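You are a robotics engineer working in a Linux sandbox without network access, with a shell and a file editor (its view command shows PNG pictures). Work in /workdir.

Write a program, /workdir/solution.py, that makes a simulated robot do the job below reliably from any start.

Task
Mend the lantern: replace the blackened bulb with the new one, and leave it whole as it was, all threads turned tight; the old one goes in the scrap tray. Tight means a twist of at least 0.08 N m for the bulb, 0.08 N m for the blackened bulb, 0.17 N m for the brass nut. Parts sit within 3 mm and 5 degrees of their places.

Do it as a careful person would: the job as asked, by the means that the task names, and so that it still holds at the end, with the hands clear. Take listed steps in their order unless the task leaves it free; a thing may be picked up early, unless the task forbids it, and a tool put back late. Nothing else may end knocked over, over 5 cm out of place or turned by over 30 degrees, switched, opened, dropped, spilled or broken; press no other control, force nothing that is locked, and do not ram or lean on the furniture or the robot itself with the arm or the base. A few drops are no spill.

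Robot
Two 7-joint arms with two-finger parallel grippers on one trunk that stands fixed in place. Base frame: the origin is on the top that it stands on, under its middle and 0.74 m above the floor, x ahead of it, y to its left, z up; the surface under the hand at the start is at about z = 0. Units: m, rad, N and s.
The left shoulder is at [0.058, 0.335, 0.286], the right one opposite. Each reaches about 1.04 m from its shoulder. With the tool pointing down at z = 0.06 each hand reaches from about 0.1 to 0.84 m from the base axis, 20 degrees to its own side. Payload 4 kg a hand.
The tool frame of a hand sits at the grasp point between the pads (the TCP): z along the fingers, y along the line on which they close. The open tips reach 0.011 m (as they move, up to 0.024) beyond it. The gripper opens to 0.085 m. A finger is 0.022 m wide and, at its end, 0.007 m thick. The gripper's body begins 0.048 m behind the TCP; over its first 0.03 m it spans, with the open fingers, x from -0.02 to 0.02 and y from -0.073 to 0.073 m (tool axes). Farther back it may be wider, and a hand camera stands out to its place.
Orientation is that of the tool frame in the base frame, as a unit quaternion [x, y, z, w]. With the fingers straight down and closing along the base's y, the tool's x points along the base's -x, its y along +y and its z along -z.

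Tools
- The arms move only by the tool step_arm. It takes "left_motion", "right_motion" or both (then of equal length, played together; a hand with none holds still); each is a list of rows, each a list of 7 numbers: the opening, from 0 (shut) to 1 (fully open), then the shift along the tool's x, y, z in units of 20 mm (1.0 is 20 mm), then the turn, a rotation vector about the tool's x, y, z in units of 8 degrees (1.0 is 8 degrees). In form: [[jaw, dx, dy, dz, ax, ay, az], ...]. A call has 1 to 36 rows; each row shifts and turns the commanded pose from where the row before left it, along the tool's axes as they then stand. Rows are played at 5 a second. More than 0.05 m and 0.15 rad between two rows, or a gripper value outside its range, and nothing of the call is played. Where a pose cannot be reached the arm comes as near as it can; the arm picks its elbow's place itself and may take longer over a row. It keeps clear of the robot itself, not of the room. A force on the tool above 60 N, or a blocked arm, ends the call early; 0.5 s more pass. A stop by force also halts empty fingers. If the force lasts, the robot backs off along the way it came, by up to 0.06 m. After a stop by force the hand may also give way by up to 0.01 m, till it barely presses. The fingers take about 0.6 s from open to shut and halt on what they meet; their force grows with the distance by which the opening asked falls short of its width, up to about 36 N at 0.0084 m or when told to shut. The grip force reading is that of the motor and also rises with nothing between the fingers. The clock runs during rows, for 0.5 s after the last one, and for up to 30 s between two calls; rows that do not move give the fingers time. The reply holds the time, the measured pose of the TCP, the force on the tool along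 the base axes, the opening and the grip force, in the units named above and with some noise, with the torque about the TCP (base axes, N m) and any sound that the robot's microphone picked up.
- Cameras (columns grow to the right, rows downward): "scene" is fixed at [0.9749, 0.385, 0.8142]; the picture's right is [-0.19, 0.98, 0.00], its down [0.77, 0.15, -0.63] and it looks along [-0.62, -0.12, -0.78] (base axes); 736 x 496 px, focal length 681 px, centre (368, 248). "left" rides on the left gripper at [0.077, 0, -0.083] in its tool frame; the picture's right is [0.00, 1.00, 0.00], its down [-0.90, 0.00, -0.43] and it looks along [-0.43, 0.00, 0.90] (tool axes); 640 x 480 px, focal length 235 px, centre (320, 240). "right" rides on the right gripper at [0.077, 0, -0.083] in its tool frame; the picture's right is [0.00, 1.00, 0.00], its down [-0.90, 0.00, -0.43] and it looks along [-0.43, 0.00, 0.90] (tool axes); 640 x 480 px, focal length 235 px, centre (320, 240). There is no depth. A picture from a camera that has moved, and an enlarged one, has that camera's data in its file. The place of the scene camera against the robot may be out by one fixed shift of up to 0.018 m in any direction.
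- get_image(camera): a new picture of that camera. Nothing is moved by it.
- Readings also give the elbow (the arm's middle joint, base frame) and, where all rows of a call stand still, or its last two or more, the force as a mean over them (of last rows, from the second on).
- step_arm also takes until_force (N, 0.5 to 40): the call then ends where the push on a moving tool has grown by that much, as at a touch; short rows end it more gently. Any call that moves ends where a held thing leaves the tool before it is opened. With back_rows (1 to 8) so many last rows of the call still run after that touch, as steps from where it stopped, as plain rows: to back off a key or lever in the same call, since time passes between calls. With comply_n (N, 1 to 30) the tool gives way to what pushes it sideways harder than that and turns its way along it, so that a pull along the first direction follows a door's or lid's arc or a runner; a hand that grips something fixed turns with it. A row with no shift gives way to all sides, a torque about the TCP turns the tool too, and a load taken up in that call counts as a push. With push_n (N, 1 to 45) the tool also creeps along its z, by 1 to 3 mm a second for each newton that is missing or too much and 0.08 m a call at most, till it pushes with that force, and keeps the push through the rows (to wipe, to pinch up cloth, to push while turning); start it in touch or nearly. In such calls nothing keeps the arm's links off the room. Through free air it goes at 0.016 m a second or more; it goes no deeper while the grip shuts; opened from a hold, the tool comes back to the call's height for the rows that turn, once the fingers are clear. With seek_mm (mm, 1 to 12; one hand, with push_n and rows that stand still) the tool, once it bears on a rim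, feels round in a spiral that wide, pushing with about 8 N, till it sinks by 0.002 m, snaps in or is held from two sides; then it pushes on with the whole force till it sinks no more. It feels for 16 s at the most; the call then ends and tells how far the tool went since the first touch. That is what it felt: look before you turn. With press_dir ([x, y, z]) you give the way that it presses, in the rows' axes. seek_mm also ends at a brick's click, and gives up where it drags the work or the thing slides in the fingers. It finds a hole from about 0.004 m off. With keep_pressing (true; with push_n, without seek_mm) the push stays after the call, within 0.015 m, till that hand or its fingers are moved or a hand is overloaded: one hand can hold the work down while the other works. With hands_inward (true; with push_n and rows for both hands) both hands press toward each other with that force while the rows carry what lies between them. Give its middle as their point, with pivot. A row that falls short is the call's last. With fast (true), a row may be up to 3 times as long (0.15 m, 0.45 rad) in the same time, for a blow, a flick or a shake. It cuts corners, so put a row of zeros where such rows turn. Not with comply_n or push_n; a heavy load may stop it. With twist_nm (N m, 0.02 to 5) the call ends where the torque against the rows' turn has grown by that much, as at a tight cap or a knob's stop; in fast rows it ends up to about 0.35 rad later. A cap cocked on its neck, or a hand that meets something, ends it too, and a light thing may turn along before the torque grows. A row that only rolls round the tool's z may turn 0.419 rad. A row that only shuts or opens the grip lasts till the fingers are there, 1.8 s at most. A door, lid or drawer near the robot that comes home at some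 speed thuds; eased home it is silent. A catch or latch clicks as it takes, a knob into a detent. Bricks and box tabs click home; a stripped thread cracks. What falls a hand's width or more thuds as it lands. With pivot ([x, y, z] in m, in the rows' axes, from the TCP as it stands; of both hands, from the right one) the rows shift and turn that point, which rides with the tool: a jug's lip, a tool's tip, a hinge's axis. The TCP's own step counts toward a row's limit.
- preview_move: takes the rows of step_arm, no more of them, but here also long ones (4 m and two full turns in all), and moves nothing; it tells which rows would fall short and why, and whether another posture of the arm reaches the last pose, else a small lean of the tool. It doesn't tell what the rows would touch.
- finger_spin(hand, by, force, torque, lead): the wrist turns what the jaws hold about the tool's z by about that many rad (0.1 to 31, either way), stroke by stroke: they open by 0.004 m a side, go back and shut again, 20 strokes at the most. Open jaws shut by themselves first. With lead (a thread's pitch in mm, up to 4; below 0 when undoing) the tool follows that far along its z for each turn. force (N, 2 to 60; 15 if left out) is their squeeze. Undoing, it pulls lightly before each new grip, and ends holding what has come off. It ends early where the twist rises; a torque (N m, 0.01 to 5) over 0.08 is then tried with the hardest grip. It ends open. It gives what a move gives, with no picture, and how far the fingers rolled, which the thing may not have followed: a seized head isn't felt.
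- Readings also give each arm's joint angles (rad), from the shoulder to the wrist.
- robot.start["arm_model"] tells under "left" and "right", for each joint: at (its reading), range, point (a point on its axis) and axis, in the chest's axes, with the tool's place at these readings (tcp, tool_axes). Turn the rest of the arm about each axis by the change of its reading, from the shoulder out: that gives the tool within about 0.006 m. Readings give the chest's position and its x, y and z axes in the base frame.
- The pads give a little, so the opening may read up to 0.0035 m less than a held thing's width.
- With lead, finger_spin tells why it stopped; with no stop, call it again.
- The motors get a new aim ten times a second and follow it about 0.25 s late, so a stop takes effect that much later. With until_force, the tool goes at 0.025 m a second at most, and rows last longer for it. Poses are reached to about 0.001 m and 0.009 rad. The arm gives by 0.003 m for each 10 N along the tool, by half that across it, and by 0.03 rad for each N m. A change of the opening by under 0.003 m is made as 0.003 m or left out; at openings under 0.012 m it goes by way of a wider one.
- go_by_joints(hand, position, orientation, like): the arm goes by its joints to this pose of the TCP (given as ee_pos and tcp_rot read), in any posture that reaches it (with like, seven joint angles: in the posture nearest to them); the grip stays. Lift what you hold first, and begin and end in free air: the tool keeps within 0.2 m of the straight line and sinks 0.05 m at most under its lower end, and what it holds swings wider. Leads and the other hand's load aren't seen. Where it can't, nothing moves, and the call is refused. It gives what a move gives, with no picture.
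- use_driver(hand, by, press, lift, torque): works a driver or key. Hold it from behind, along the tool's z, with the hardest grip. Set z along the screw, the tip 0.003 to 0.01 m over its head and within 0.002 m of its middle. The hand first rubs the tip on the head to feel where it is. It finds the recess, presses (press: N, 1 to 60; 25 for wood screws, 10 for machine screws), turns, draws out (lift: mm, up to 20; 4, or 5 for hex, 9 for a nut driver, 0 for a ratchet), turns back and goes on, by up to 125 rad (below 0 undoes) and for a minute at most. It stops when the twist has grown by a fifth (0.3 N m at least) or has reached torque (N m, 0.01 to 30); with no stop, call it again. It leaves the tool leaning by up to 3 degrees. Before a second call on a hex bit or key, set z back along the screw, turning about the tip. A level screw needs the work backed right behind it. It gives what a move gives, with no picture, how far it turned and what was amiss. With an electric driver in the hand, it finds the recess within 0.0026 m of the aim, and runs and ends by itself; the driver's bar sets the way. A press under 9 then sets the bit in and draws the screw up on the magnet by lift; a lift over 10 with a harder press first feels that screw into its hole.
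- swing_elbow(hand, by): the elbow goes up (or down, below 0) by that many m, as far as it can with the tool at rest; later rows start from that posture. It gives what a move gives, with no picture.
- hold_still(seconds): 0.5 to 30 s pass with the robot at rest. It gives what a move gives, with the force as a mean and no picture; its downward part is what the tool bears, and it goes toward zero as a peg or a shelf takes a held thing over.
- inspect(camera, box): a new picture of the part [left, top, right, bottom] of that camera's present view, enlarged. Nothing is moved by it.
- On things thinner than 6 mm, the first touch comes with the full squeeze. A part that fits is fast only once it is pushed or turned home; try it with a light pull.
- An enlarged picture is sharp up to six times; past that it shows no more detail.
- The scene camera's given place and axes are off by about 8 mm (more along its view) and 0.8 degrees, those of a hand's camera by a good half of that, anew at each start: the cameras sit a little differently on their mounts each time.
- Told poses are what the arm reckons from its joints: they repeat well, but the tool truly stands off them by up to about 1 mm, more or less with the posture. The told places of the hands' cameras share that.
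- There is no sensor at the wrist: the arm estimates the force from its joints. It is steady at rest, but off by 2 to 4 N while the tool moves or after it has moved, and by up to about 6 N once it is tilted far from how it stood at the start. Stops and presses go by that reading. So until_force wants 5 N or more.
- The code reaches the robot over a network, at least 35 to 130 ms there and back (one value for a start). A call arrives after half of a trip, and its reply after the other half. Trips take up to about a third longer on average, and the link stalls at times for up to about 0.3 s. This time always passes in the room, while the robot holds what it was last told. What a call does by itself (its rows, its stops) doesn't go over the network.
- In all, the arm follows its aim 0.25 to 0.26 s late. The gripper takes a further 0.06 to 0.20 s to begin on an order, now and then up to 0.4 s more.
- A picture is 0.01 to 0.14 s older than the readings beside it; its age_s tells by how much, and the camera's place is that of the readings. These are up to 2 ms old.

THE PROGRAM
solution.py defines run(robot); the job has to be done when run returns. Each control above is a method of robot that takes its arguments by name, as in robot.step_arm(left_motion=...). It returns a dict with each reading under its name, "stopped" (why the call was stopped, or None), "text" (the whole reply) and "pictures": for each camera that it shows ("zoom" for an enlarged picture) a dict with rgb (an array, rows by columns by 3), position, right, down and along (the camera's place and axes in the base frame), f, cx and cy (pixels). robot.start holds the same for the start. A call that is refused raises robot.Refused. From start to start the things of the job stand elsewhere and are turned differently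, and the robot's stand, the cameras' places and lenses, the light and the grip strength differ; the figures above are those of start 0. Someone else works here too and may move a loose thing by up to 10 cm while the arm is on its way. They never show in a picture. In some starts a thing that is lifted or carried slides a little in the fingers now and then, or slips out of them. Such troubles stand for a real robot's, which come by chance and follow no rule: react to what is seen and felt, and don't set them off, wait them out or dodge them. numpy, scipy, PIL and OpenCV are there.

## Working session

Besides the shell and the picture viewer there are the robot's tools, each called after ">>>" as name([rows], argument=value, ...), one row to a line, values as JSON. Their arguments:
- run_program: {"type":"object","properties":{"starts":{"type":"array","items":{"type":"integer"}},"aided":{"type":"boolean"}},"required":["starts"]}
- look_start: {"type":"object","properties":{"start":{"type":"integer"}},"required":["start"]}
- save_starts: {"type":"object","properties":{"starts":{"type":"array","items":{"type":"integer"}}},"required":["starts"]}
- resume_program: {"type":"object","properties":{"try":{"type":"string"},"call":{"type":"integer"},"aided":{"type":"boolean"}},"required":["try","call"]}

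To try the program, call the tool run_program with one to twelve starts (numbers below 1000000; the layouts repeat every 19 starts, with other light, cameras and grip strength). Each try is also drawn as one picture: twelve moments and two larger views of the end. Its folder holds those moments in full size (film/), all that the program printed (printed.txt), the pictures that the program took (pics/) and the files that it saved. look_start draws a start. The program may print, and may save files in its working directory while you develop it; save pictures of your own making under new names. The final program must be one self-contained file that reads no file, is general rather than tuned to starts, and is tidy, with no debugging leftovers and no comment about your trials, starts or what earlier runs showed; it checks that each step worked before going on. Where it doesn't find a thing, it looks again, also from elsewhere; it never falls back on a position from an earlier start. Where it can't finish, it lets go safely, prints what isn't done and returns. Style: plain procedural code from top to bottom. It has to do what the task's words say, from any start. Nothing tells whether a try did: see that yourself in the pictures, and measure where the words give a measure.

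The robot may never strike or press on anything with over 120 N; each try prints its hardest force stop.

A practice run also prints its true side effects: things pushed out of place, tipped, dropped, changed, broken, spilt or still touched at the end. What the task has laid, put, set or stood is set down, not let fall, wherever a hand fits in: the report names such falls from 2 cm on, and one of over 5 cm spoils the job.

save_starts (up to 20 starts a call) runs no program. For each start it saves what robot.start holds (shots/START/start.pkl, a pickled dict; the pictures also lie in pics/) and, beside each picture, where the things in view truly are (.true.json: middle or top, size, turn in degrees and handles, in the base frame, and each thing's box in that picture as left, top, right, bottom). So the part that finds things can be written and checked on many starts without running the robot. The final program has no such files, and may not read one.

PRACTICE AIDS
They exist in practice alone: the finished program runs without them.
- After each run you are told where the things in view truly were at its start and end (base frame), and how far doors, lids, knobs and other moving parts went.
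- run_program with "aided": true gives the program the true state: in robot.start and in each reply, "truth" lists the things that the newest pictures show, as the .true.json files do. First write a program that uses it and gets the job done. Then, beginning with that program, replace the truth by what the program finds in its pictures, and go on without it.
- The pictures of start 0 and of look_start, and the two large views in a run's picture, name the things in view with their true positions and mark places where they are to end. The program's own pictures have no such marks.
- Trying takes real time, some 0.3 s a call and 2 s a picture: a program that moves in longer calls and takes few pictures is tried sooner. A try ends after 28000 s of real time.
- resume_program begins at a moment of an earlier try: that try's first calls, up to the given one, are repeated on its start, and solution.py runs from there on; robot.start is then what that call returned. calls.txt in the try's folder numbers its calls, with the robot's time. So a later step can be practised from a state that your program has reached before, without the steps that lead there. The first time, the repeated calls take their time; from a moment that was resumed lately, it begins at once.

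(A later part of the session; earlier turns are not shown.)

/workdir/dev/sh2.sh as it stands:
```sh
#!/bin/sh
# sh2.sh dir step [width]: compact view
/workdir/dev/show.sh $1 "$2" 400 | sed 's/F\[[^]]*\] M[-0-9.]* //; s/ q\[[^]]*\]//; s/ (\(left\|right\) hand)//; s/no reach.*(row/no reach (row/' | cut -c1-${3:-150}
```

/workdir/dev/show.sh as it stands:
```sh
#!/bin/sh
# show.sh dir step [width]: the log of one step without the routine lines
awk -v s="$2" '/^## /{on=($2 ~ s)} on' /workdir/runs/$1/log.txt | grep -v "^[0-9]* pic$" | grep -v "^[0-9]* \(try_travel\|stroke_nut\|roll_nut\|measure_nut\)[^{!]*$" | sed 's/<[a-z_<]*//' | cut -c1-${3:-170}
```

```bash
cd /workdir; dev/sh2.sh 021_start13 stand_new 150 | grep -v "^[0-9]* \(set_op\|land\|pic\|close_in\)"| head -50
```

```text
## stand_new_bulb at call 245 t614
  = find_bulb ([ 0.2957 -0.5824  0.0165], 1.12126)
  = pick_new_bulb ([ 0.0504 -0.      0.0143], [-1.      0.      0.0029])
260 stand_new_bulb r t626 294.7 -585.1 51.4 y64 l0 w32.3/23 e-5 {bulb [ 291 -593   36] y-20 t91 hand[ 8.8 -0.  15.4]}
262 try_travel r t628 294.9 -585.6 91.7 y64 l0 w32.3/24 e-5 {bulb [ 291 -593   77] y-20 t91 hand[ 8.4  0.4 14.7]}
263 try_travel r t630 655.3 -544.3 64.5 y25 l1 w32.3/24 e-0 {bulb [ 647 -548   50] y-60 t91 hand[ 9.1  0.3 14.5]}
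264 feel_down r t635 655.6 -545.3 31.2 y25 l0 w32.3/23 e1 !row 20: force {bulb [ 647 -549   16] y-59 t91 hand[ 9.3  0.4 15.2]}
266 lay_new_bulb r t637 655.3 -544.6 81.2 y25 l0 w46.0/0 e1
  RAISE stand_new_bulb Misfit('the new bulb has to be laid where it is easier to take') ['wrapped', 'stand_new_bulb']
267 _run_code r t638 655.4 -544.8 81.0 y25 l0 w46.0/0 e1
## stand_new_bulb at call 267 t638
  = find_bulb ([ 0.658  -0.5437  0.0165], 0.42711)
  = pick_new_bulb ([ 0.0492 -0.      0.0139], [-1.      0.     -0.0039])
283 stand_new_bulb r t651 655.3 -544.8 51.0 y24 l0 w32.3/23 e2 {bulb [ 647 -548   36] y-57 t91 hand[ 8.8  0.5 15. ]}
285 try_travel r t653 654.9 -545.7 60.4 y24 l0 w32.3/23 e1 {bulb [ 647 -549   45] y-59 t91 hand[ 8.5  0.2 15.4]}
286 try_travel r t654 654.9 -544.5 67.6 y25 l0 w32.3/24 e1 {bulb [ 647 -548   52] y-57 t91 hand[ 8.6  0.3 15.6]}
287 feel_down r t658 655.5 -544.5 31.7 y25 l0 w32.3/23 e2 !row 20: force {bulb [ 648 -548   16] y-57 t91 hand[ 8.3  0.1 15.7]}
289 lay_new_bulb r t660 654.8 -545.0 81.7 y25 l0 w46.0/0 e2
  RAISE stand_new_bulb Misfit('the new bulb has to be laid where it is easier to take') ['wrapped', 'stand_new_bulb']
290 _run_code r t662 655.0 -545.0 81.3 y25 l0 w46.0/0 e2
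## stand_new_bulb at call 290 t662
  = find_bulb ([ 0.658  -0.5428  0.0165], 0.43477)
  = pick_new_bulb ([0.0491 0.     0.0141], [-1.    -0.    -0.002])
306 stand_new_bulb r t675 654.5 -543.9 50.7 y25 l0 w32.3/24 e2 {bulb [ 647 -547   36] y-59 t91 hand[ 8.1  0.3 14.7]}
308 try_travel r t676 654.8 -543.4 61.3 y25 l0 w32.3/24 e2 {bulb [ 648 -547   46] y-59 t91 hand[ 7.7 -0.4 15.3]}
309 try_travel r t677 655.2 -545.7 66.7 y25 l0 w32.3/24 e2 {bulb [ 648 -549   52] y-60 t91 hand[ 7.9  0.  14.7]}
310 feel_down r t682 654.9 -545.4 31.3 y25 l0 w32.3/24 e3 !row 20: force {bulb [ 648 -549   16] y-59 t91 hand[ 7.7 -0.4 15.3]}
312 lay_new_bulb r t684 654.1 -545.7 81.3 y25 l0 w46.0/0 e3
  RAISE stand_new_bulb Misfit('the new bulb has to be laid where it is easier to take') ['wrapped', 'stand_new_bulb']
313 _run_code r t685 654.4 -546.0 81.3 y25 l0 w46.0/0 e3
## stand_new_bulb at call 313 t685
  = find_bulb ([ 0.658  -0.5438  0.0165], 0.40835)
323 try_travel r t691 654.8 -544.6 89.4 y24 l0 w46.0/0 e3 {bulb [ 606 -577   17] y119 t91 hand[ 57.3 -10.3  72.7]}
324 try_travel r t692 655.8 -545.8 70.2 y23 l0 w46.0/0 e3 {bulb [ 603 -578   17] y119 t91 hand[61.2 -9.  53.2]}
  RAISE pick_new_bulb Slipped('the new bulb has been moved')
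  RAISE stand_new_bulb Slipped('the new bulb has been moved') ['wrapped', 'stand_new_bulb', 'wrapped', 'pick_new_bulb']
326 _run_code r t694 655.8 -545.7 70.3 y23 l0 w46.0/0 e3
## stand_new_bulb at call 326 t694
  = find_bulb ([ 0.6129 -0.5719  0.0165], 0.51038)
  = pick_new_bulb ([-0.043  -0.      0.0393], [ 0.8661 -0.     -0.4999])
342 stand_new_bulb r t712 616.8 -570.3 49.3 y-151 l30 w32.8/23 e-17 {bulb [ 603 -578   37] y119 t91 hand[-7.5 -0.1 18.6]}
344 try_travel r t713 616.8 -569.9 99.4 y-151 l30 w32.8/23 e-17 {bulb [ 602 -578   86] y119 t91 hand[-7.9 -0.2 20. ]}
345 try_travel r t716 238.3 -398.6 182.4 y-131 l60 w32.8/23 e-56 {bulb [ 247 -389  166] y163 t1 hand[-7.7  0.2 19.4]}
346 try_travel r t717 239.1 -398.4 171.2 y-131 l60 w32.8/23 e-56 {bulb [ 247 -388  155] y163 t1 hand[-7.6 -0.8 19.4]}
347 lower_into r t718 238.5 -398.6 154.1 y-131 l60 w32.8/24 e-55 {bulb [ 247 -389  138] y163 t1 hand[-7.4  0.2 19.2]}
352 feel_down r t726 238.8 -399.1 124.7 y-131 l60 w32.8/23 e-54 !row 17: force {bulb [ 247 -389  108] y162 t0 hand[-7.9 -0.4 19.6]}
354 stand_new_bulb r t728 238.3 -398.8 194.2 y-131 l59 w46.4/0 e-56
```

```bash
cd /workdir; for s in 5 6 7 14; do echo "== $s"; awk '/^## /{step=$2} {if (match($0," e-?[0-9]+")) {e=substr($0,RSTART+2,RLENGTH-2)+0; if (e>40||e<-40) {if (step!=last || $2 ~ /^(try_tr|mind|straig)/) print step, $0; last=step}}}' runs/021_start$s/log.txt | sed 's/<[a-z_<]*//; s/F\[[^]]*\] M[-0-9.]* //; s/ {.*//; s/ w[0-9./]* / /' | cut -c1-140 | head -16; done
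```

```text
== 5
take_off_nut 137 roll_nut r t268 296.9 -439.9 89.1 y-62 l15 e-42
take_off_cage 186 set_opening r t415 259.6 -466.5 115.5 y-62 l15 e-45
scrap_old_bulb 227 spin_bulb r t566 246.8 -388.7 143.9 y68 l1 e-100 q[-1.2  1.2 -2.1  2.5  0.9  1.6  2.9] !fingers rolled: -8.552|strokes: 4
scrap_old_bulb 230 mind_posture r t570 247.2 -388.6 168.7 y68 l1 e-89 q[-1.3  1.1 -2.1  2.4  0.9  1.5  3.1] !right hand out of reach, approa
scrap_old_bulb 232 straighten r t572 246.8 -388.6 360.1 y68 l1 e-103
stand_new_bulb 263 try_travel r t618 241.4 -398.9 184.5 y-124 l60 e-47 q[-2.2  0.9 -1.1  2.3 -0.1  0.9  2.1]
stand_new_bulb 264 try_travel r t619 241.2 -398.8 170.4 y-124 l60 e-47 q[-2.2  1.  -1.1  2.3 -0.1  0.9  2.1]
screw_in_new_bulb 270 set_opening r t628 240.6 -398.4 202.6 y-124 l59 e-47
== 6
scrap_old_bulb 198 spin_bulb l t551 390.1 248.6 146.4 y28 l0 e-42 q[ 1.2  0.6  1.4  2.1 -0.8  1.  -3. ] !fingers rolled: -9.425|strokes: 4|s
scrap_old_bulb 201 mind_posture l t556 389.4 248.7 171.6 y28 l0 e-42 q[ 1.2  0.6  1.5  2.1 -0.7  1.1 -3. ] !left hand out of reach, approach
scrap_old_bulb 203 try_travel l t557 389.8 248.1 192.7 y28 l0 e-44 q[ 1.3  0.6  1.5  2.  -0.7  1.2 -3.1]
scrap_old_bulb 208 try_travel l t576 537.8 445.6 128.1 y-55 l51 e-64 q[ 0.4  1.3  1.2  0.9 -0.4  1.8 -1.7]
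scrap_old_bulb 209 try_travel l t577 534.8 442.2 123.8 y-40 l54 e-69 q[ 0.4  1.4  1.3  0.9 -0.4  1.9 -2. ]
scrap_old_bulb 210 try_travel l t578 534.7 443.8 79.6 y-39 l54 e-69 q[ 0.4  1.5  1.2  0.9 -0.4  1.8 -2. ]
stand_new_bulb 226 try_travel l t603 626.8 204.3 89.9 y37 l0 e52 q[-0.2  1.1 -1.   1.3  0.9  1.3  1.7]
stand_new_bulb 227 try_travel l t605 618.4 211.0 89.4 y-10 l0 e59 q[-0.3  1.1 -1.2  1.3  1.   1.3  2.4]
stand_new_bulb 228 try_travel l t606 619.2 210.9 71.3 y-10 l0 e59 q[-0.3  1.2 -1.2  1.3  1.1  1.3  2.4]
stand_new_bulb 278 try_travel l t673 384.9 260.4 184.6 y107 l60 e41 q[-1.3  0.9 -1.   2.3 -0.6  0.6  2.3]
stand_new_bulb 279 try_travel l t673 385.3 258.7 170.8 y107 l60 e42 q[-1.3  0.9 -1.   2.3 -0.6  0.6  2.3]
screw_in_new_bulb 288 set_opening l t686 384.9 259.7 194.2 y107 l60 e41
== 7
scrap_old_bulb 237 spin_bulb r t597 247.6 -390.1 146.1 y66 l0 e-98 q[-1.2  1.2 -2.1  2.5  0.9  1.6  2.9] !fingers rolled: -8.552|strokes: 4|
scrap_old_bulb 240 mind_posture r t601 247.0 -389.9 171.2 y66 l0 e-89 q[-1.3  1.1 -2.1  2.4  0.9  1.5  3.1] !right hand out of reach, approa
scrap_old_bulb 242 straighten r t603 247.1 -390.5 360.3 y66 l0 e-103
scrap_old_bulb 248 try_travel r t621 501.7 -568.2 125.8 y-148 l54 e-45 q[-1.6  1.  -0.9  1.9 -0.4  0.5  1.9]
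scrap_old_bulb 249 try_travel r t622 502.2 -568.2 79.7 y-148 l54 e-47 q[-1.6  1.1 -0.9  1.9 -0.4  0.4  2. ]
screw_in_new_bulb 292 spin_bulb r t710 247.4 -389.3 134.6 y-25 l1 e79 q[-2.4 -1.  -1.1  2.5 -0.9  1.4 -1.8] !fingers rolled: 10.681|strokes:
put_back_globe 296 set_opening r t765 247.6 -389.2 180.4 y36 l1 e54
put_back_globe 301 try_travel r t779 189.8 9.3 161.8 y36 l0 e-61 q[ 0.3  0.9 -1.5  2.   1.   1.3  1.6]
== 14
prepare 20 try_travel r t21 241.7 -386.3 240.7 y-135 l0 e-71 q[ 1.5 -0.8  0.9  2.3  0.6  1.5 -0.1]
prepare 23 try_travel r t23 242.0 -386.7 339.7 y-135 l0 e-73 q[ 1.5 -0.8  0.7  2.   0.5  1.7 -0. ]
prepare 26 try_travel r t24 247.0 -389.6 349.9 y-135 l0 e-73 q[ 1.5 -0.8  0.7  2.   0.5  1.8 -0. ]
scrap_old_bulb 225 spin_bulb r t570 248.0 -388.7 145.3 y68 l1 e-99 q[-1.2  1.2 -2.1  2.5  0.9  1.6  2.9] !fingers rolled: -8.552|strokes: 4|
scrap_old_bulb 228 mind_posture r t575 248.2 -388.4 170.4 y68 l1 e-88 q[-1.3  1.1 -2.1  2.4  0.9  1.5  3.1] !right hand out of reach, approa
scrap_old_bulb 230 straighten r t577 247.8 -388.7 360.4 y68 l1 e-103
screw_in_new_bulb 279 spin_bulb r t732 247.5 -388.1 130.7 y47 l1 e55 q[-2.3 -0.7 -1.3  2.5 -0.8  1.  -0.8] !fingers rolled: 7.889|strokes: 5
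put_back_globe 282 set_opening r t736 247.7 -388.4 180.7 y47 l1 e57
put_back_globe 286 try_travel r t744 706.1 -582.1 157.6 y47 l0 e-44 q[-0.5  1.2 -0.7  0.4  0.7  1.6 -2.1]
put_back_globe 289 try_travel r t745 653.4 -639.4 142.3 y47 l0 e-43 q[-0.7  1.1 -0.8  0.7  0.7  1.5 -2.1]
put_back_globe 290 try_travel r t746 653.1 -640.8 121.8 y47 l0 e-42 q[-0.7  1.1 -0.8  0.7  0.7  1.4 -2.1]
```

```bash
cd /workdir && ls && wc -l src/*.py && cat src/00_sizes.py src/10_motion.py
```

```text
dev
log.txt
old
pics
runs
shots
solution.py
src
start0
   52 src/00_sizes.py
  276 src/10_motion.py
  123 src/20_pictures.py
  166 src/30_finders.py
  252 src/50_common.py
  223 src/60_nuts.py
  319 src/70_parts.py
   38 src/90_run.py
 1449 total
"""Mend the lantern: nuts, cage and globe off, bulb exchanged, everything back and tight."""
import cv2
import numpy as np
from scipy import ndimage
from scipy.optimize import least_squares
from scipy.spatial.transform import Rotation

UP = np.array([0.0, 0.0, 1.0])
FULL_OPENING = 0.085
ROW_SHIFT, ROW_TURN = 0.02, np.radians(8)
UPPER_ARM, FOREARM, WRIST_TO_TOOL = 0.421, 0.314, 0.31
MAP_CELL, MAP_REACH, CLEARANCE = 0.004, 1.4, 0.035

# Sizes of the parts, and their heights over the table in the whole lantern.
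DISH_RADIUS, DISH_TOP, DISH_FLOOR = 0.121, 0.068, 0.056
STUD_RADIUS = 0.066
NUT_RADIUS, NUT_TOP, NUT_THREAD, NUT_PITCH = 0.01237, 0.075, 0.0062, 0.001
TAB_THICKNESS, TAB_HOLE, KNOB_WIDTH = 0.003, 0.0035, 0.0215
GLOBE_RADIUS, GLOBE_SHOULDER = 0.029, 0.076
BULB_RADIUS, BULB_LENGTH, BULB_GLASS, BULB_PITCH = 0.0165, 0.079, 0.053, 0.0036
BULB_SEATED, BULB_LOOSE, SOCKET_TOP = 0.058, 0.070, 0.086
TRAY_TOP, TRAY_FLOOR = 0.03, 0.004
LEAFLET_LENGTH, LEAFLET_DEPTH, LEAFLET_TOP = 0.42, 0.2, 0.27

# The middle of the lantern as (radius, top) steps, by its topmost part; and a part on the table as (radius, top).
STAGES = {"socket": [(0.021, SOCKET_TOP)], "bulb": [(0.025, BULB_LOOSE + BULB_LENGTH)], "globe": [(GLOBE_RADIUS, 0.15)],
          "cage": [(0.045, 0.15), (0.03, 0.165), (0.013, 0.184)]}
ON_TABLE = {"bulb": (0.05, 2 * BULB_RADIUS), "globe": (0.045, 0.094), "cage": (0.08, 0.128)}

# How the parts are held: the tool's height over the part's foot, and the jaws' openings.
CAGE_HOLD, GLOBE_HOLD, BULB_HOLD = 0.137, 0.072, 0.071
NUT_LEAN, NUT_DEPTH, NUT_SWEEP = np.radians(15), 0.019, np.radians([17, 42])
NUT_CLEAR, NUT_ROLL, NUT_GRIP = 0.032, 0.028, 0.018
BULB_CLEAR, BULB_GRIP = 0.046, 0.026
GLOBE_CLEAR, GLOBE_GRIP = 0.08, 0.052
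CAGE_CLEAR, CAGE_GRIP = 0.05, 0.012

state = {}


class Trouble(Exception):
    """A step did not work."""


class Slipped(Trouble):
    """The fingers do not hold what they should."""


class Misfit(Slipped):
    """What the fingers hold does not go into its place."""


# ---------------------------------------------------------------- geometry

def unit(angle):
    return np.array([np.cos(angle), np.sin(angle), 0.0])


def heading_of(vector):
    return np.arctan2(vector[1], vector[0])


def wrap(angle):
    return (angle + np.pi) % (2 * np.pi) - np.pi


def at_height(point, z):
    return np.array([point[0], point[1], z])


def gap(a, b):
    return np.hypot(a[..., 0] - b[..., 0], a[..., 1] - b[..., 1])


def turned(vector):
    return Rotation.from_rotvec(vector).as_matrix()


def turn_of(matrix):
    return Rotation.from_matrix(matrix).as_rotvec()


def attitude(heading, lean=0.0):
    """Fingers down, the camera away from heading, the wrist leaning toward it."""
    return turned(heading * UP) @ np.diag([-1.0, 1.0, -1.0]) @ turned([0.0, lean, 0.0])


def heading_and_swing(axes):
    pivot = np.cross(-UP, axes[:, 2])
    sine = np.linalg.norm(pivot)
    swing = pivot / max(sine, 1e-9) * np.arctan2(sine, -axes[2, 2])
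    return heading_of((turned(-swing) @ axes)[:, 1]) - np.pi / 2, swing


def circle(middle, radius, count=24):
    return np.array([middle + radius * unit(2 * np.pi * i / count) for i in range(count)])


def lattice(low, high):
    sides = [np.linspace(a, b, 2 + int((b - a) / 0.012)) for a, b in zip(low, high)]
    return np.stack(np.meshgrid(*sides), -1).reshape(-1, 3)


def disc(radius, cell, size=None):
    steps = np.arange(-round((size or radius) / cell), round((size or radius) / cell) + 1) * cell
    return (np.hypot(*np.meshgrid(steps, steps)) <= radius).astype(np.float32)


# ---------------------------------------------------------------- moving

def command(control, **arguments):
    reply = getattr(state["robot"], control)(**arguments)
    state["now"].update(reply)
    return reply


def reading(hand, name):
    return np.array(state["now"][f"{hand}_{name}"])


def pose(hand):
    return reading(hand, "ee_pos"), Rotation.from_quat(reading(hand, "tcp_rot")).as_matrix()


def shoulder(hand):
    points = state["robot"].start["arm_model"][hand]["point"]
    return at_height(points[0], points[1][2]) + state["now"]["chest position"]


def rows_along(start, path, longest, widest=0.147):
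    """Rows through (place, axes, opening) points, in whole steps of 0.1 mm and 1 mrad."""
    place, axes = start
    rows = []
    for goal, goal_axes, opening in path:
        count = max(np.linalg.norm(goal - place) / longest, np.linalg.norm(turn_of(axes.T @ goal_axes)) / widest)
        for left in range(max(1, int(np.ceil(count))), 0, -1):
            shift = np.round(axes.T @ (goal - place) / left, 4)
            turn = np.round(turn_of(axes.T @ goal_axes) / left, 3)
            place, axes = place + axes @ shift, axes @ turned(turn)
            rows.append([float(x) for x in (opening / FULL_OPENING, *shift / ROW_SHIFT, *turn / ROW_TURN)])
    return rows


def follow(hand, path, start=None, longest=0.04, **options):
    """Play a path; true if it ended at the touch or twist that was asked for."""
    rows = rows_along(start or pose(hand), path, longest)
    state["opening"][hand] = path[-1][2]
    for first in range(0, len(rows), 36):
        reply = command("step_arm", **{f"{hand}_motion": rows[first:first + 36]}, **options)
        why = reply["stopped"] or ""
        if "left the tool" in why:
            raise Slipped(f"the {hand} hand lost what it held")
        if "out of reach" in reply["text"]:
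            raise Trouble(f"the {hand} hand fell short of its path")
        if "asked" in why:
            return True
        if why:
            raise Trouble(why)
    return False


def move(hand, place, axes=None, opening=None, **options):
    axes = pose(hand)[1] if axes is None else axes
    return follow(hand, [(place, axes, state["opening"][hand] if opening is None else opening)], **options)


def rise(hand, by, **options):
    return move(hand, pose(hand)[0] + by * UP, **options)


def set_opening(hand, opening):
    move(hand, *pose(hand), opening)
    return float(reading(hand, "gripper_width"))


def in_reach(hand, poses):
    rows = rows_along(pose(hand), [(*each, state["opening"][hand]) for each in poses], longest=9, widest=9)
    return "every row is in reach" in state["robot"].preview_move(**{f"{hand}_motion": rows})["text"]


def elbow_and_wrist(hand, place, axes):
    """Where these joints lie for a pose of the tool, with the elbow up."""
    wrist = place - WRIST_TO_TOOL * axes[:, 2]
    span = np.linalg.norm(wrist - shoulder(hand))
    out = (wrist - shoulder(hand)) / span
    up = (UP - out[2] * out) / np.sqrt(1 - out[2] ** 2)
    cosine = min(1.0, (UPPER_ARM ** 2 + span ** 2 - FOREARM ** 2) / (2 * UPPER_ARM * span))
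    return shoulder(hand) + UPPER_ARM * (cosine * out + np.sqrt(1 - cosine ** 2) * up), wrist


def arm_spans(hand, place, axes):
    """Whether the wrist of this pose lies at a workable distance from the shoulder."""
    return 0.238 < np.linalg.norm(elbow_and_wrist(hand, place, axes)[1] - shoulder(hand)) < 0.728


def strains_wrist(hand, place, axes):
    """Whether this pose needs the wrist nearly straight, or bent another way than it usually is."""
    elbow, wrist = elbow_and_wrist(hand, place, axes)
    forearm = (wrist - elbow) / np.linalg.norm(wrist - elbow)
    aside = unit(heading_of(wrist - shoulder(hand)) + np.pi / 2)
    bend, roll = np.arccos(forearm @ axes[:, 2]), np.arctan2(aside @ axes[:, 2], np.cross(aside, forearm) @ axes[:, 2])
    return not (0.25 < bend < 1.95 and abs(roll) < 1.8)


def within_reach(hand, place):
    """The nearest place at the same height that the hand reaches with its fingers down."""
    away, up = at_height(place - shoulder(hand), 0.0), place[2] + WRIST_TO_TOOL - shoulder(hand)[2]
    distance = np.linalg.norm(away)
    return place + away * (np.clip(distance, 0.19, np.sqrt(0.71 ** 2 - up ** 2)) / distance - 1)


def straighten(hand):
    """Bring the arm back into its plain posture, high over the table."""
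    place, axes = pose(hand)
    way_up = [(place + 0.06 * UP, axes), (within_reach(hand, at_height(place, 0.36)), axes)]
    if place[2] < 0.3:
        if not in_reach(hand, way_up):
            return
        follow(hand, [(*each, state["opening"][hand]) for each in way_up])
    bearing, sense = heading_of(state.get("lantern", place) - shoulder(hand)), 1 if hand == "right" else -1
    for distance in (0.42, 0.55, 0.3):
        for turn in (0.0, 1.5, -1.5):
            try:
                command("go_by_joints", hand=hand, like=[sense * bearing, 0.3, 0.0, 1.6, 0.0, 1.2, sense * turn],
                        position=list(at_height(shoulder(hand) + distance * unit(bearing), 0.36)),
                        orientation=list(Rotation.from_matrix(attitude(bearing + np.pi + turn)).as_quat()))
                return
            except state["robot"].Refused:
                continue


def mind_posture(hand):
    """Keep the elbow up, and the shoulder and the wrist from staying turned over."""
    if reading(hand, "elbow")[2] < elbow_and_wrist(hand, *pose(hand))[0][2] - 0.03:
        command("swing_elbow", hand=hand, by=0.3)
    joints = reading(hand, "joint angles")
    if abs(joints[2]) > 1.5 or abs(joints[4]) > 2.2 or joints[5] < 0:
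        straighten(hand)


# ---------------------------------------------------------------- keeping clear

def tip_reach(opening):
    return np.sqrt(0.0572 ** 2 - (opening / 2 - 0.0057) ** 2) - 0.0335


def hand_points(opening):
    """Points that fill the fingers, their links, the camera and the wrist, in the tool's frame."""
    tip, pad = tip_reach(opening), opening / 2
    half = np.vstack([lattice(*box) for box in (
        ((-0.011, pad, tip - 0.01), (0.011, pad + 0.008, tip)),
        ((-0.011, pad, tip - 0.044), (0.011, pad + 0.013, tip - 0.01)),
        ((-0.0135, 0, -0.04), (0.0135, pad + 0.031, tip - 0.044)),
        ((-0.0195, 0, -0.09), (0.0195, 0.06 + 0.155 * opening, -0.04)),
        ((-0.053, 0, -0.122), (0.098, 0.015, -0.084)),
        ((-0.0375, 0, -0.14), (0.0375, 0.0375, -0.103)),
        ((-0.05, 0, -0.36), (0.075, 0.05, -0.138)))])
    return np.vstack([half, half * [1, -1, 1]])


def map_cells(points):
    return np.round((np.asarray(points)[:, :2] + MAP_REACH) / MAP_CELL).astype(np.int32)


def height_map(margin, without=()):
    """How high things stand over each cell of the table, each widened by the margin."""
    heights = np.zeros((round(2 * MAP_REACH / MAP_CELL),) * 2, np.float32)
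    slabs = [slab for name, thing in state["things"].items() if name not in without for slab in thing]
    for outline, top in sorted(slabs, key=lambda slab: slab[1]):
        cv2.fillConvexPoly(heights, cv2.convexHull(map_cells(outline)), float(top))
    return cv2.dilate(heights, disc(margin, MAP_CELL).astype(np.uint8))


def headroom(heights, hand, points, place, axes):
    """How far these points of the hand, and the underside of the forearm, stay over everything."""
    elbow, wrist = elbow_and_wrist(hand, place, axes)
    forearm = np.linspace(wrist, elbow, 12)[:, None] + circle(-0.04 * UP, 0.04, 4)
    spots = np.vstack([place + points @ axes.T, *forearm])
    columns, rows = map_cells(spots).T
    return (spots[:, 2] - heights[rows, columns]).min()


def crossings(hand, start, goal):
    """Ways from one pose to another: the wrist unwinding first, then round the other way."""
    (first, swing), (last, goal_swing) = heading_and_swing(start[1]), heading_and_swing(goal[1])
    bearing, goal_bearing = (heading_of(each[0] - shoulder(hand)) for each in (start, goal))
    roll = reading(hand, "joint angles")[6] * (1 if hand == "right" else -1)
    wound = roll + wrap(first - bearing - np.pi - roll)
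    best = wrap(last - goal_bearing - np.pi) - wound + wrap(goal_bearing - bearing)
    for spin in (best, best - np.copysign(2 * np.pi, best)):
        count = max(gap(start[0], goal[0]) / 0.035, abs(spin) / 0.28, np.linalg.norm(goal_swing - swing) / 0.14)
        yield [(start[0] + s * (goal[0] - start[0]), turned(swing + s * (goal_swing - swing)) @ attitude(first + s * spin))
               for s in np.linspace(0, 1, 2 + min(int(count), 28))]


def try_travel(hand, place, axes, then=()):
    """Go up, over everything and down to a pose, if that and the poses after it are in reach."""
    heights = height_map(0.012)
    points = np.vstack([hand_points(state["opening"][hand]), *state["load"][hand]])
    for way in crossings(hand, pose(hand), (place, axes)):
        least = ndimage.maximum_filter1d([p[2] + CLEARANCE - headroom(heights, hand, points, p, a) for p, a in way], 3)
        least = np.minimum(np.maximum.accumulate(least), np.maximum.accumulate(least[::-1])[::-1])
        way = [(at_height(p, max(p[2], z)), a) for (p, a), z in zip(way, least)]
        if least.max() < 0.5 and in_reach(hand, [*way, (place, axes), *then]):
            if way[0][0][2] > pose(hand)[0][2] + 0.002:
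                move(hand, *way[0])
            follow(hand, [(*each, state["opening"][hand]) for each in way[1:]])
            if way[-1][0][2] > place[2] + 0.002:
                move(hand, place, axes)
            return True
    return False


def travel_to_any(hand, poses, above=0.0):
    """Travel to a height above the first of these poses that can be reached, and return that pose."""
    poses = sorted((each for each in poses if arm_spans(hand, *each)), key=lambda each: strains_wrist(hand, *each))
    for ready in (mind_posture, straighten):
        ready(hand)
        for place, axes in poses[:40]:
            if try_travel(hand, place + above * UP, axes, [(place, axes)]):
                return place, axes
    raise Trouble(f"the {hand} hand finds no clear way")


def travel(hand, place, axes, above=0.0):
    travel_to_any(hand, [(place, axes)], above)
```

```bash
cd /workdir && cat src/20_pictures.py src/30_finders.py
```

```text
# ---------------------------------------------------------------- pictures

def mounted(picture, mount):
    """A picture with its camera's place and axes, corrected by a shift and a turn of the mount."""
    axes = np.column_stack([picture["right"], picture["down"], picture["along"]])
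    return dict(picture, place=picture["position"] + axes @ mount[:3], axes=axes @ turned(mount[3:]))


def project(view, points):
    local = (np.asarray(points) - view["place"]) @ view["axes"]
    return view["f"] * local[..., :2] / np.maximum(local[..., 2:], 1e-4) + [view["cx"], view["cy"]]


def onto_level(view, point, z):
    """Where the line of sight through a point meets the level z."""
    sight = point - view["place"]
    return view["place"] + sight * (z - view["place"][2]) / sight[2]


def hand_camera(hand):
    """The hand's camera as it stands now, without a new picture."""
    start = state["robot"].start
    first, (place, axes) = mounted(start["pictures"][hand], state["mount"][hand]), pose(hand)
    since = axes @ Rotation.from_quat(start[f"{hand}_tcp_rot"]).as_matrix().T
    return dict(first, place=place + since @ (first["place"] - start[f"{hand}_ee_pos"]), axes=since @ first["axes"])


def look(hand, middle=None, reach=None):
    """A new picture from the hand, enlarged to what lies within reach of middle."""
    if middle is None:
        return mounted(command("get_image", camera=hand)["pictures"][hand], state["mount"][hand])
    camera = hand_camera(hand)
    size = np.array(camera["rgb"].shape[1::-1])
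    pixels = project(camera, circle(middle, reach))
    half = size * np.clip((np.ptp(pixels, axis=0) / size).max(), 1 / 6, 1) / 2
    centre = np.clip((pixels.min(0) + pixels.max(0)) / 2, half, size - half)
    box = [int(round(x)) for x in (*(centre - half), *(centre + half))]
    return mounted(command("inspect", camera=hand, box=box)["pictures"]["zoom"], state["mount"][hand])


def colours_at(view, points, blur=0.0):
    """Colours at a two-dimensional array of points; NaN outside the picture."""
    image = view["rgb"].astype(np.float32)
    if blur:
        image = cv2.GaussianBlur(image, (0, 0), blur)
    pixels = np.clip(project(view, points) - 0.5, -9, 9999).astype(np.float32)
    return cv2.remap(image, pixels[..., 0], pixels[..., 1], cv2.INTER_LINEAR, borderValue=(np.nan,) * 3)


def level_grid(middle, reach, z, cell):
    steps = np.arange(-round(reach / cell), round(reach / cell) + 1) * cell
    x, y = np.meshgrid(middle[0] + steps, middle[1] + steps)
    return np.stack([x, y, np.full_like(x, z)], -1)


def share(values, kernel):
    """For each cell, the mean of the values under the kernel."""
    return cv2.filter2D(values.astype(np.float32), -1, kernel / kernel.sum(), borderType=cv2.BORDER_CONSTANT)


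def peaks(score, grid, least, apart, most):
    score, found = np.nan_to_num(score), []
    while len(found) < most and score.max() > least:
        found.append(grid.reshape(-1, 3)[score.argmax()])
        score[gap(grid, found[-1]) < apart] = -np.inf
    return found


def patches(mask, grid, least):
    """The points of each connected patch of at least this area, the largest first."""
    labels, count = ndimage.label(mask)
    areas = np.bincount(labels.ravel())[1:] * gap(grid[0, 0], grid[0, 1]) ** 2
    return [grid[labels == i + 1] for i in np.argsort(-areas) if areas[i] > least]


def brightness(colours):
    return colours.mean(-1)


def yellowness(colours):
    return colours[..., :2].mean(-1) - colours[..., 2]


def warmth(colours):
    return (colours[..., 0] - colours[..., 2]) / (brightness(colours) + 1e-3)


def is_brass(colours):
    red, green, blue = np.moveaxis(colours, -1, 0)
    return (blue < 0.62 * green) & (green > 0.62 * red) & (yellowness(colours) > 35)


def against_table(view, grid, blur=0.0):
    """Colours on a grid, as multiples of the colour of the table round its middle."""
    colours = colours_at(view, grid, blur)
    near = colours[(gap(grid, grid.mean((0, 1))) < 0.35) & (np.abs(warmth(colours)) < 0.25)]
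    if len(near) == 0:
        return colours * np.nan
    return colours / np.median(near[brightness(near) > 0.6 * np.percentile(brightness(near), 85)], axis=0)


def fit_circle(view, middle, radius, feature, leeway, rays=72):
    """Fit a level circle at whose edge the feature falls: its middle, its radius and the share of the edge seen."""
    ways = circle(np.zeros(3), 1.0, rays)
    fit = np.array([middle[0], middle[1], radius])
    for span in (leeway, leeway / 2, leeway / 3):
        start = at_height(fit, middle[2])
        radii = fit[2] + np.linspace(-1.3, 1.3, 105) * span
        levels = feature(colours_at(view, start + radii[None, :, None] * ways[:, None], 1.0))
        fall = np.nan_to_num(-ndimage.gaussian_filter1d(levels, 0.00012 / (radii[1] - radii[0]), order=1))[:, 12:-12]
        sharp = fall.max(1) > max(1e-6, 0.3 * np.percentile(fall.max(1), 70))
        if sharp.sum() < rays / 4:
            return middle, radius, 0.0
        edge = (start + radii[12:-12][fall.argmax(1), None] * ways)[sharp]

        def misses(x):
            return np.append(gap(edge, x) - x[2], 0.3 * (x[2] - radius))

        for scale in (span / 3, 0.0002):
            fit = least_squares(misses, fit, loss="cauchy", f_scale=scale, x_scale=0.001).x
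    return at_height(fit, middle[2]), fit[2], np.sum(np.abs(misses(fit)[:-1]) < 0.0005) / rays


# ---------------------------------------------------------------- finding things in a picture

def dishes_in(view, middle, reach):
    """Places where a dark round dish with brass on it may stand, the likeliest first."""
    cell = 0.005
    grid = level_grid(middle, reach, DISH_TOP, cell)
    colours = colours_at(view, grid)
    dark = brightness(colours) < 0.62 * np.percentile(brightness(view["rgb"]), 70)
    rim = disc(0.112, cell) - disc(0.05, cell, 0.112)
    around = disc(0.17, cell) - disc(0.135, cell, 0.17)
    brass = share(is_brass(colours), disc(0.085, cell)) > 0.003
    return peaks(share(dark, rim) - share(dark, around) + 0.2 * brass, grid, 0.3, 0.1, 3)


def nuts_in(view, middle, reach):
    """Middle and radius of each nut's top face as it shows at the level of middle, the nearest first."""
    cell = 0.001
    grid = level_grid(middle, reach + 0.02, middle[2], cell)
    colours = colours_at(view, grid, 0.7)
    brass = is_brass(colours)
    if not brass.any():
        return []
    face = np.where(brass, np.minimum(1, yellowness(colours) / np.percentile(yellowness(colours)[brass], 40)), 0)
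    score = share(face, disc(0.012, cell) - disc(0.004, cell, 0.012)) - share(face, disc(0.02, cell) - disc(0.014, cell, 0.02))
    fits = [fit_circle(view, place, NUT_RADIUS, yellowness, 0.003) for place in peaks(score, grid, 0.4, 0.02, 4)]
    return sorted(((place, radius) for place, radius, seen in fits
                   if seen > 0.5 and abs(radius / NUT_RADIUS - 1) < 0.2 and gap(place, middle) < reach),
                  key=lambda fit: gap(fit[0], middle))


def solve_mount(sightings, nuts):
    """The camera's mount and the nuts' places that best explain where the nuts were sighted, and the misfit."""
    def misses(x):
        tops = [at_height(x[6 + 2 * i:], NUT_TOP) for i in (0, 1)]
        errors = [(project(mounted(picture, x[:6]), tops[i]) - pixel) / picture["f"]
                  * np.linalg.norm(tops[i] - picture["position"]) / 0.0004 for picture, i, pixel in sightings]
        return np.concatenate(errors + [x[:3] / 0.004, x[3:6] / 0.006, [(gap(*tops) - 2 * STUD_RADIUS) / 0.0002]])

    x = least_squares(misses, np.r_[np.zeros(6), nuts[0][:2], nuts[1][:2]], loss="soft_l1", f_scale=2, x_scale=0.001).x
    return x[:6], [at_height(x[6:], NUT_TOP), at_height(x[8:], NUT_TOP)], np.median(np.abs(misses(x))) * 0.0004


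def bare_table_in(view, grid):
    colours = against_table(view, grid, 1.0)
    level = brightness(colours)
    smooth = np.hypot(*np.gradient(level)) < 0.035
    return smooth & (level > 0.75) & (level < 1.4) & (np.abs(warmth(colours)) < 0.06) & (gap(grid, view["place"]) < 0.42)


def coloured_things_in(view, middle, reach):
    """Outlines of the red and the wooden things."""
    grid = level_grid(middle, reach, TRAY_TOP, 0.002)
    warm = cv2.morphologyEx((warmth(against_table(view, grid)) > 0.3).astype(np.uint8), cv2.MORPH_OPEN, np.ones((5, 5)))
    return patches(warm, grid, 0.002)


def tray_in(view, middle, reach):
    """The corners of the red tray's rim, if all of it shows."""
    grid = level_grid(middle, reach, TRAY_TOP, 0.002)
    colours = against_table(view, grid)
    red = (colours[..., 0] > 1.7 * colours[..., 1]) & (colours[..., 0] > 0.25)
    for patch in patches(red, grid, 0.012):
        frame = cv2.minAreaRect(patch[:, :2].astype(np.float32))
        if np.abs(np.sort(frame[1]) - [0.12, 0.16]).max() < 0.02:
            return np.array([at_height(corner, TRAY_TOP) for corner in cv2.boxPoints(frame)], float)
    return None


def leaflet_in(views, lantern):
    """The leaning leaflet as a flight of slabs, from the edge that it stands on."""
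    grid = level_grid(lantern, 0.45, 0.0, 0.003)
    paper = np.zeros(grid.shape[:2], np.uint8)
    for view in views:
        colours = against_table(view, grid, 0.7)
        tint = np.nan_to_num(warmth(colours))
        seen = (tint > 0.05) & (tint < 0.2) & (brightness(colours) > 0.7) & (gap(grid, lantern) < 0.45)
        paper |= cv2.morphologyEx(seen.astype(np.uint8), cv2.MORPH_OPEN, np.ones((3, 3)))
    for patch in patches(cv2.morphologyEx(paper, cv2.MORPH_CLOSE, np.ones((7, 7))), grid, 0.01)[:1]:
        hull = cv2.approxPolyDP(cv2.convexHull(patch[:, :2].astype(np.float32)), 0.006, True)[:, 0]
        corners = [at_height(corner, 0.0) for corner in hull]
        edges = [(a, b) for a, b in zip(corners, corners[1:] + corners[:1]) if np.cross(b - a, lantern - a)[2] < 0]
        if edges:
            a, b = max(edges, key=lambda edge: gap(*edge))
            along = (b - a) / gap(a, b)
            spare, back = max(0.01, LEAFLET_LENGTH - gap(a, b)), np.cross(UP, along)
            return [([end + depth * back for end in (a - spare * along, b + spare * along)
                      for depth in (step * LEAFLET_DEPTH / 10, LEAFLET_DEPTH + 0.02)], (step + 1) * LEAFLET_TOP / 10)
                    for step in range(10)]
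    return []


def white_things_in(view, middle, reach):
    """Places where something white and as small as the bulb's glass lies, the likeliest first."""
    cell = 0.002
    grid = level_grid(middle, reach + 0.05, BULB_RADIUS, cell)
    white = np.nan_to_num(against_table(view, grid).min(-1), nan=1.0)
    score = share(white, disc(0.011, cell)) - np.maximum(1, share(np.maximum(white, 1), disc(0.046, cell) - disc(0.036, cell, 0.046)))
    return peaks(score * (gap(grid, middle) < reach), grid, 0.08, 0.05, 4)


def bulb_in(view, middle):
    """The middle of the lying bulb's glass and the heading from its base to its tip."""
    cell = 0.0005
    grid = level_grid(middle, 0.075, middle[2], cell)
    white = np.nan_to_num(against_table(view, grid, 1.0).min(-1))
    level = (1 + np.median(white[gap(grid, middle) < 0.008])) / 2
    glass = cv2.morphologyEx((white > level).astype(np.uint8), cv2.MORPH_OPEN, disc(0.007, cell).astype(np.uint8))
    for patch in patches(glass, grid, 0.0006):
        centre = patch.mean(0)
        spreads, ways = np.linalg.eigh(np.cov(patch[:, :2].T))
        way = at_height(ways[:, 1], 0.0)
        if level < 1.04 or gap(centre, middle) > 0.02 or not 0.036 < np.ptp(patch @ way) < 0.07 or spreads[0] > 0.011 ** 2:
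            continue
        steps, sides = np.arange(0.03, 0.046, 0.0003), np.linspace(-0.006, 0.006, 9)[:, None, None] * np.cross(UP, way)
        ribs = [np.nanmedian(np.abs(np.diff(brightness(colours_at(view, centre + steps[:, None] * end + sides, 1.0)).mean(0))))
                for end in (way, -way)]
        return centre, heading_of(way if ribs[0] < ribs[1] else -way)
    return None


def cage_in(view, middle, reach):
    """The middle of the cage's foot, at the level of middle, and the heading of its tabs."""
    cell = 0.0015
    grid = level_grid(middle, reach + 0.095, middle[2], cell)
    dark = brightness(against_table(view, grid)) < 0.6
    local = level_grid(np.zeros(3), 0.095, 0.0, cell)
    ring = share(dark, disc(0.044, cell, 0.095) - disc(0.037, cell, 0.095))
    best, found = 0.95, None
    for heading in np.radians(np.arange(0, 180, 4)):
        along, across = np.abs(local @ unit(heading)), np.abs(local @ unit(heading + np.pi / 2))
        tabs = (along > 0.045) & (along < 0.077) & (across < 0.009)
        beside = (along > 0.056) & (along < 0.09) & (across < 0.026) & ((across > 0.014) | (along > 0.082))
        score = (0.5 * ring + share(dark, 1.0 * tabs) - share(dark, 1.0 * beside)) * (gap(grid, middle) < reach)
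        if score.max() > best:
            best, found = score.max(), (grid.reshape(-1, 3)[score.argmax()], heading)
    return found


def tab_holes_in(view, middle, heading):
    """The holes of both tabs, seen against the table; their known distance gives their height."""
    holes = []
    for guess in (middle + side * STUD_RADIUS * unit(heading) for side in (1, -1)):
        grid = level_grid(guess, 0.009, middle[2], 0.0002)
        level = np.nan_to_num(brightness(colours_at(view, grid, 1.0)))
        near = level[gap(grid, guess) < 0.006]
        light = level > (np.percentile(near, 25) + np.percentile(near, 93)) / 2
        spots = [patch.mean(0) for patch in patches(light, grid, 0.000012) if np.ptp(patch, axis=0).max() < 2.6 * TAB_HOLE]
        if not spots:
            return None
        holes.append(min(spots, key=lambda spot: gap(spot, guess)))
    return [view["place"] + (hole - view["place"]) * 2 * STUD_RADIUS / gap(*holes) for hole in holes]


def globes_in(view, middle, reach):
    """Middles of faint round outlines as wide as the globe, at the level of middle, the likeliest first."""
    cell = 0.001
    grid = level_grid(middle, reach + 0.035, middle[2], cell)
    level = ndimage.gaussian_filter(np.nan_to_num(brightness(against_table(view, grid, 1.0)), nan=1.0), 0.8)
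    slopes = np.gradient(level)
    rim = disc(GLOBE_RADIUS + 0.001, cell) - disc(GLOBE_RADIUS - 0.001, cell, GLOBE_RADIUS + 0.001)
    outward = (np.indices(rim.shape) - len(rim) // 2) * cell / GLOBE_RADIUS
    score = sum(cv2.filter2D(slope / np.maximum(np.hypot(*slopes), 0.008), -1, way * rim / rim.sum())
                for slope, way in zip(slopes, outward))
    return peaks(score * (gap(grid, middle) < reach), grid, 0.25, 0.03, 3)
```

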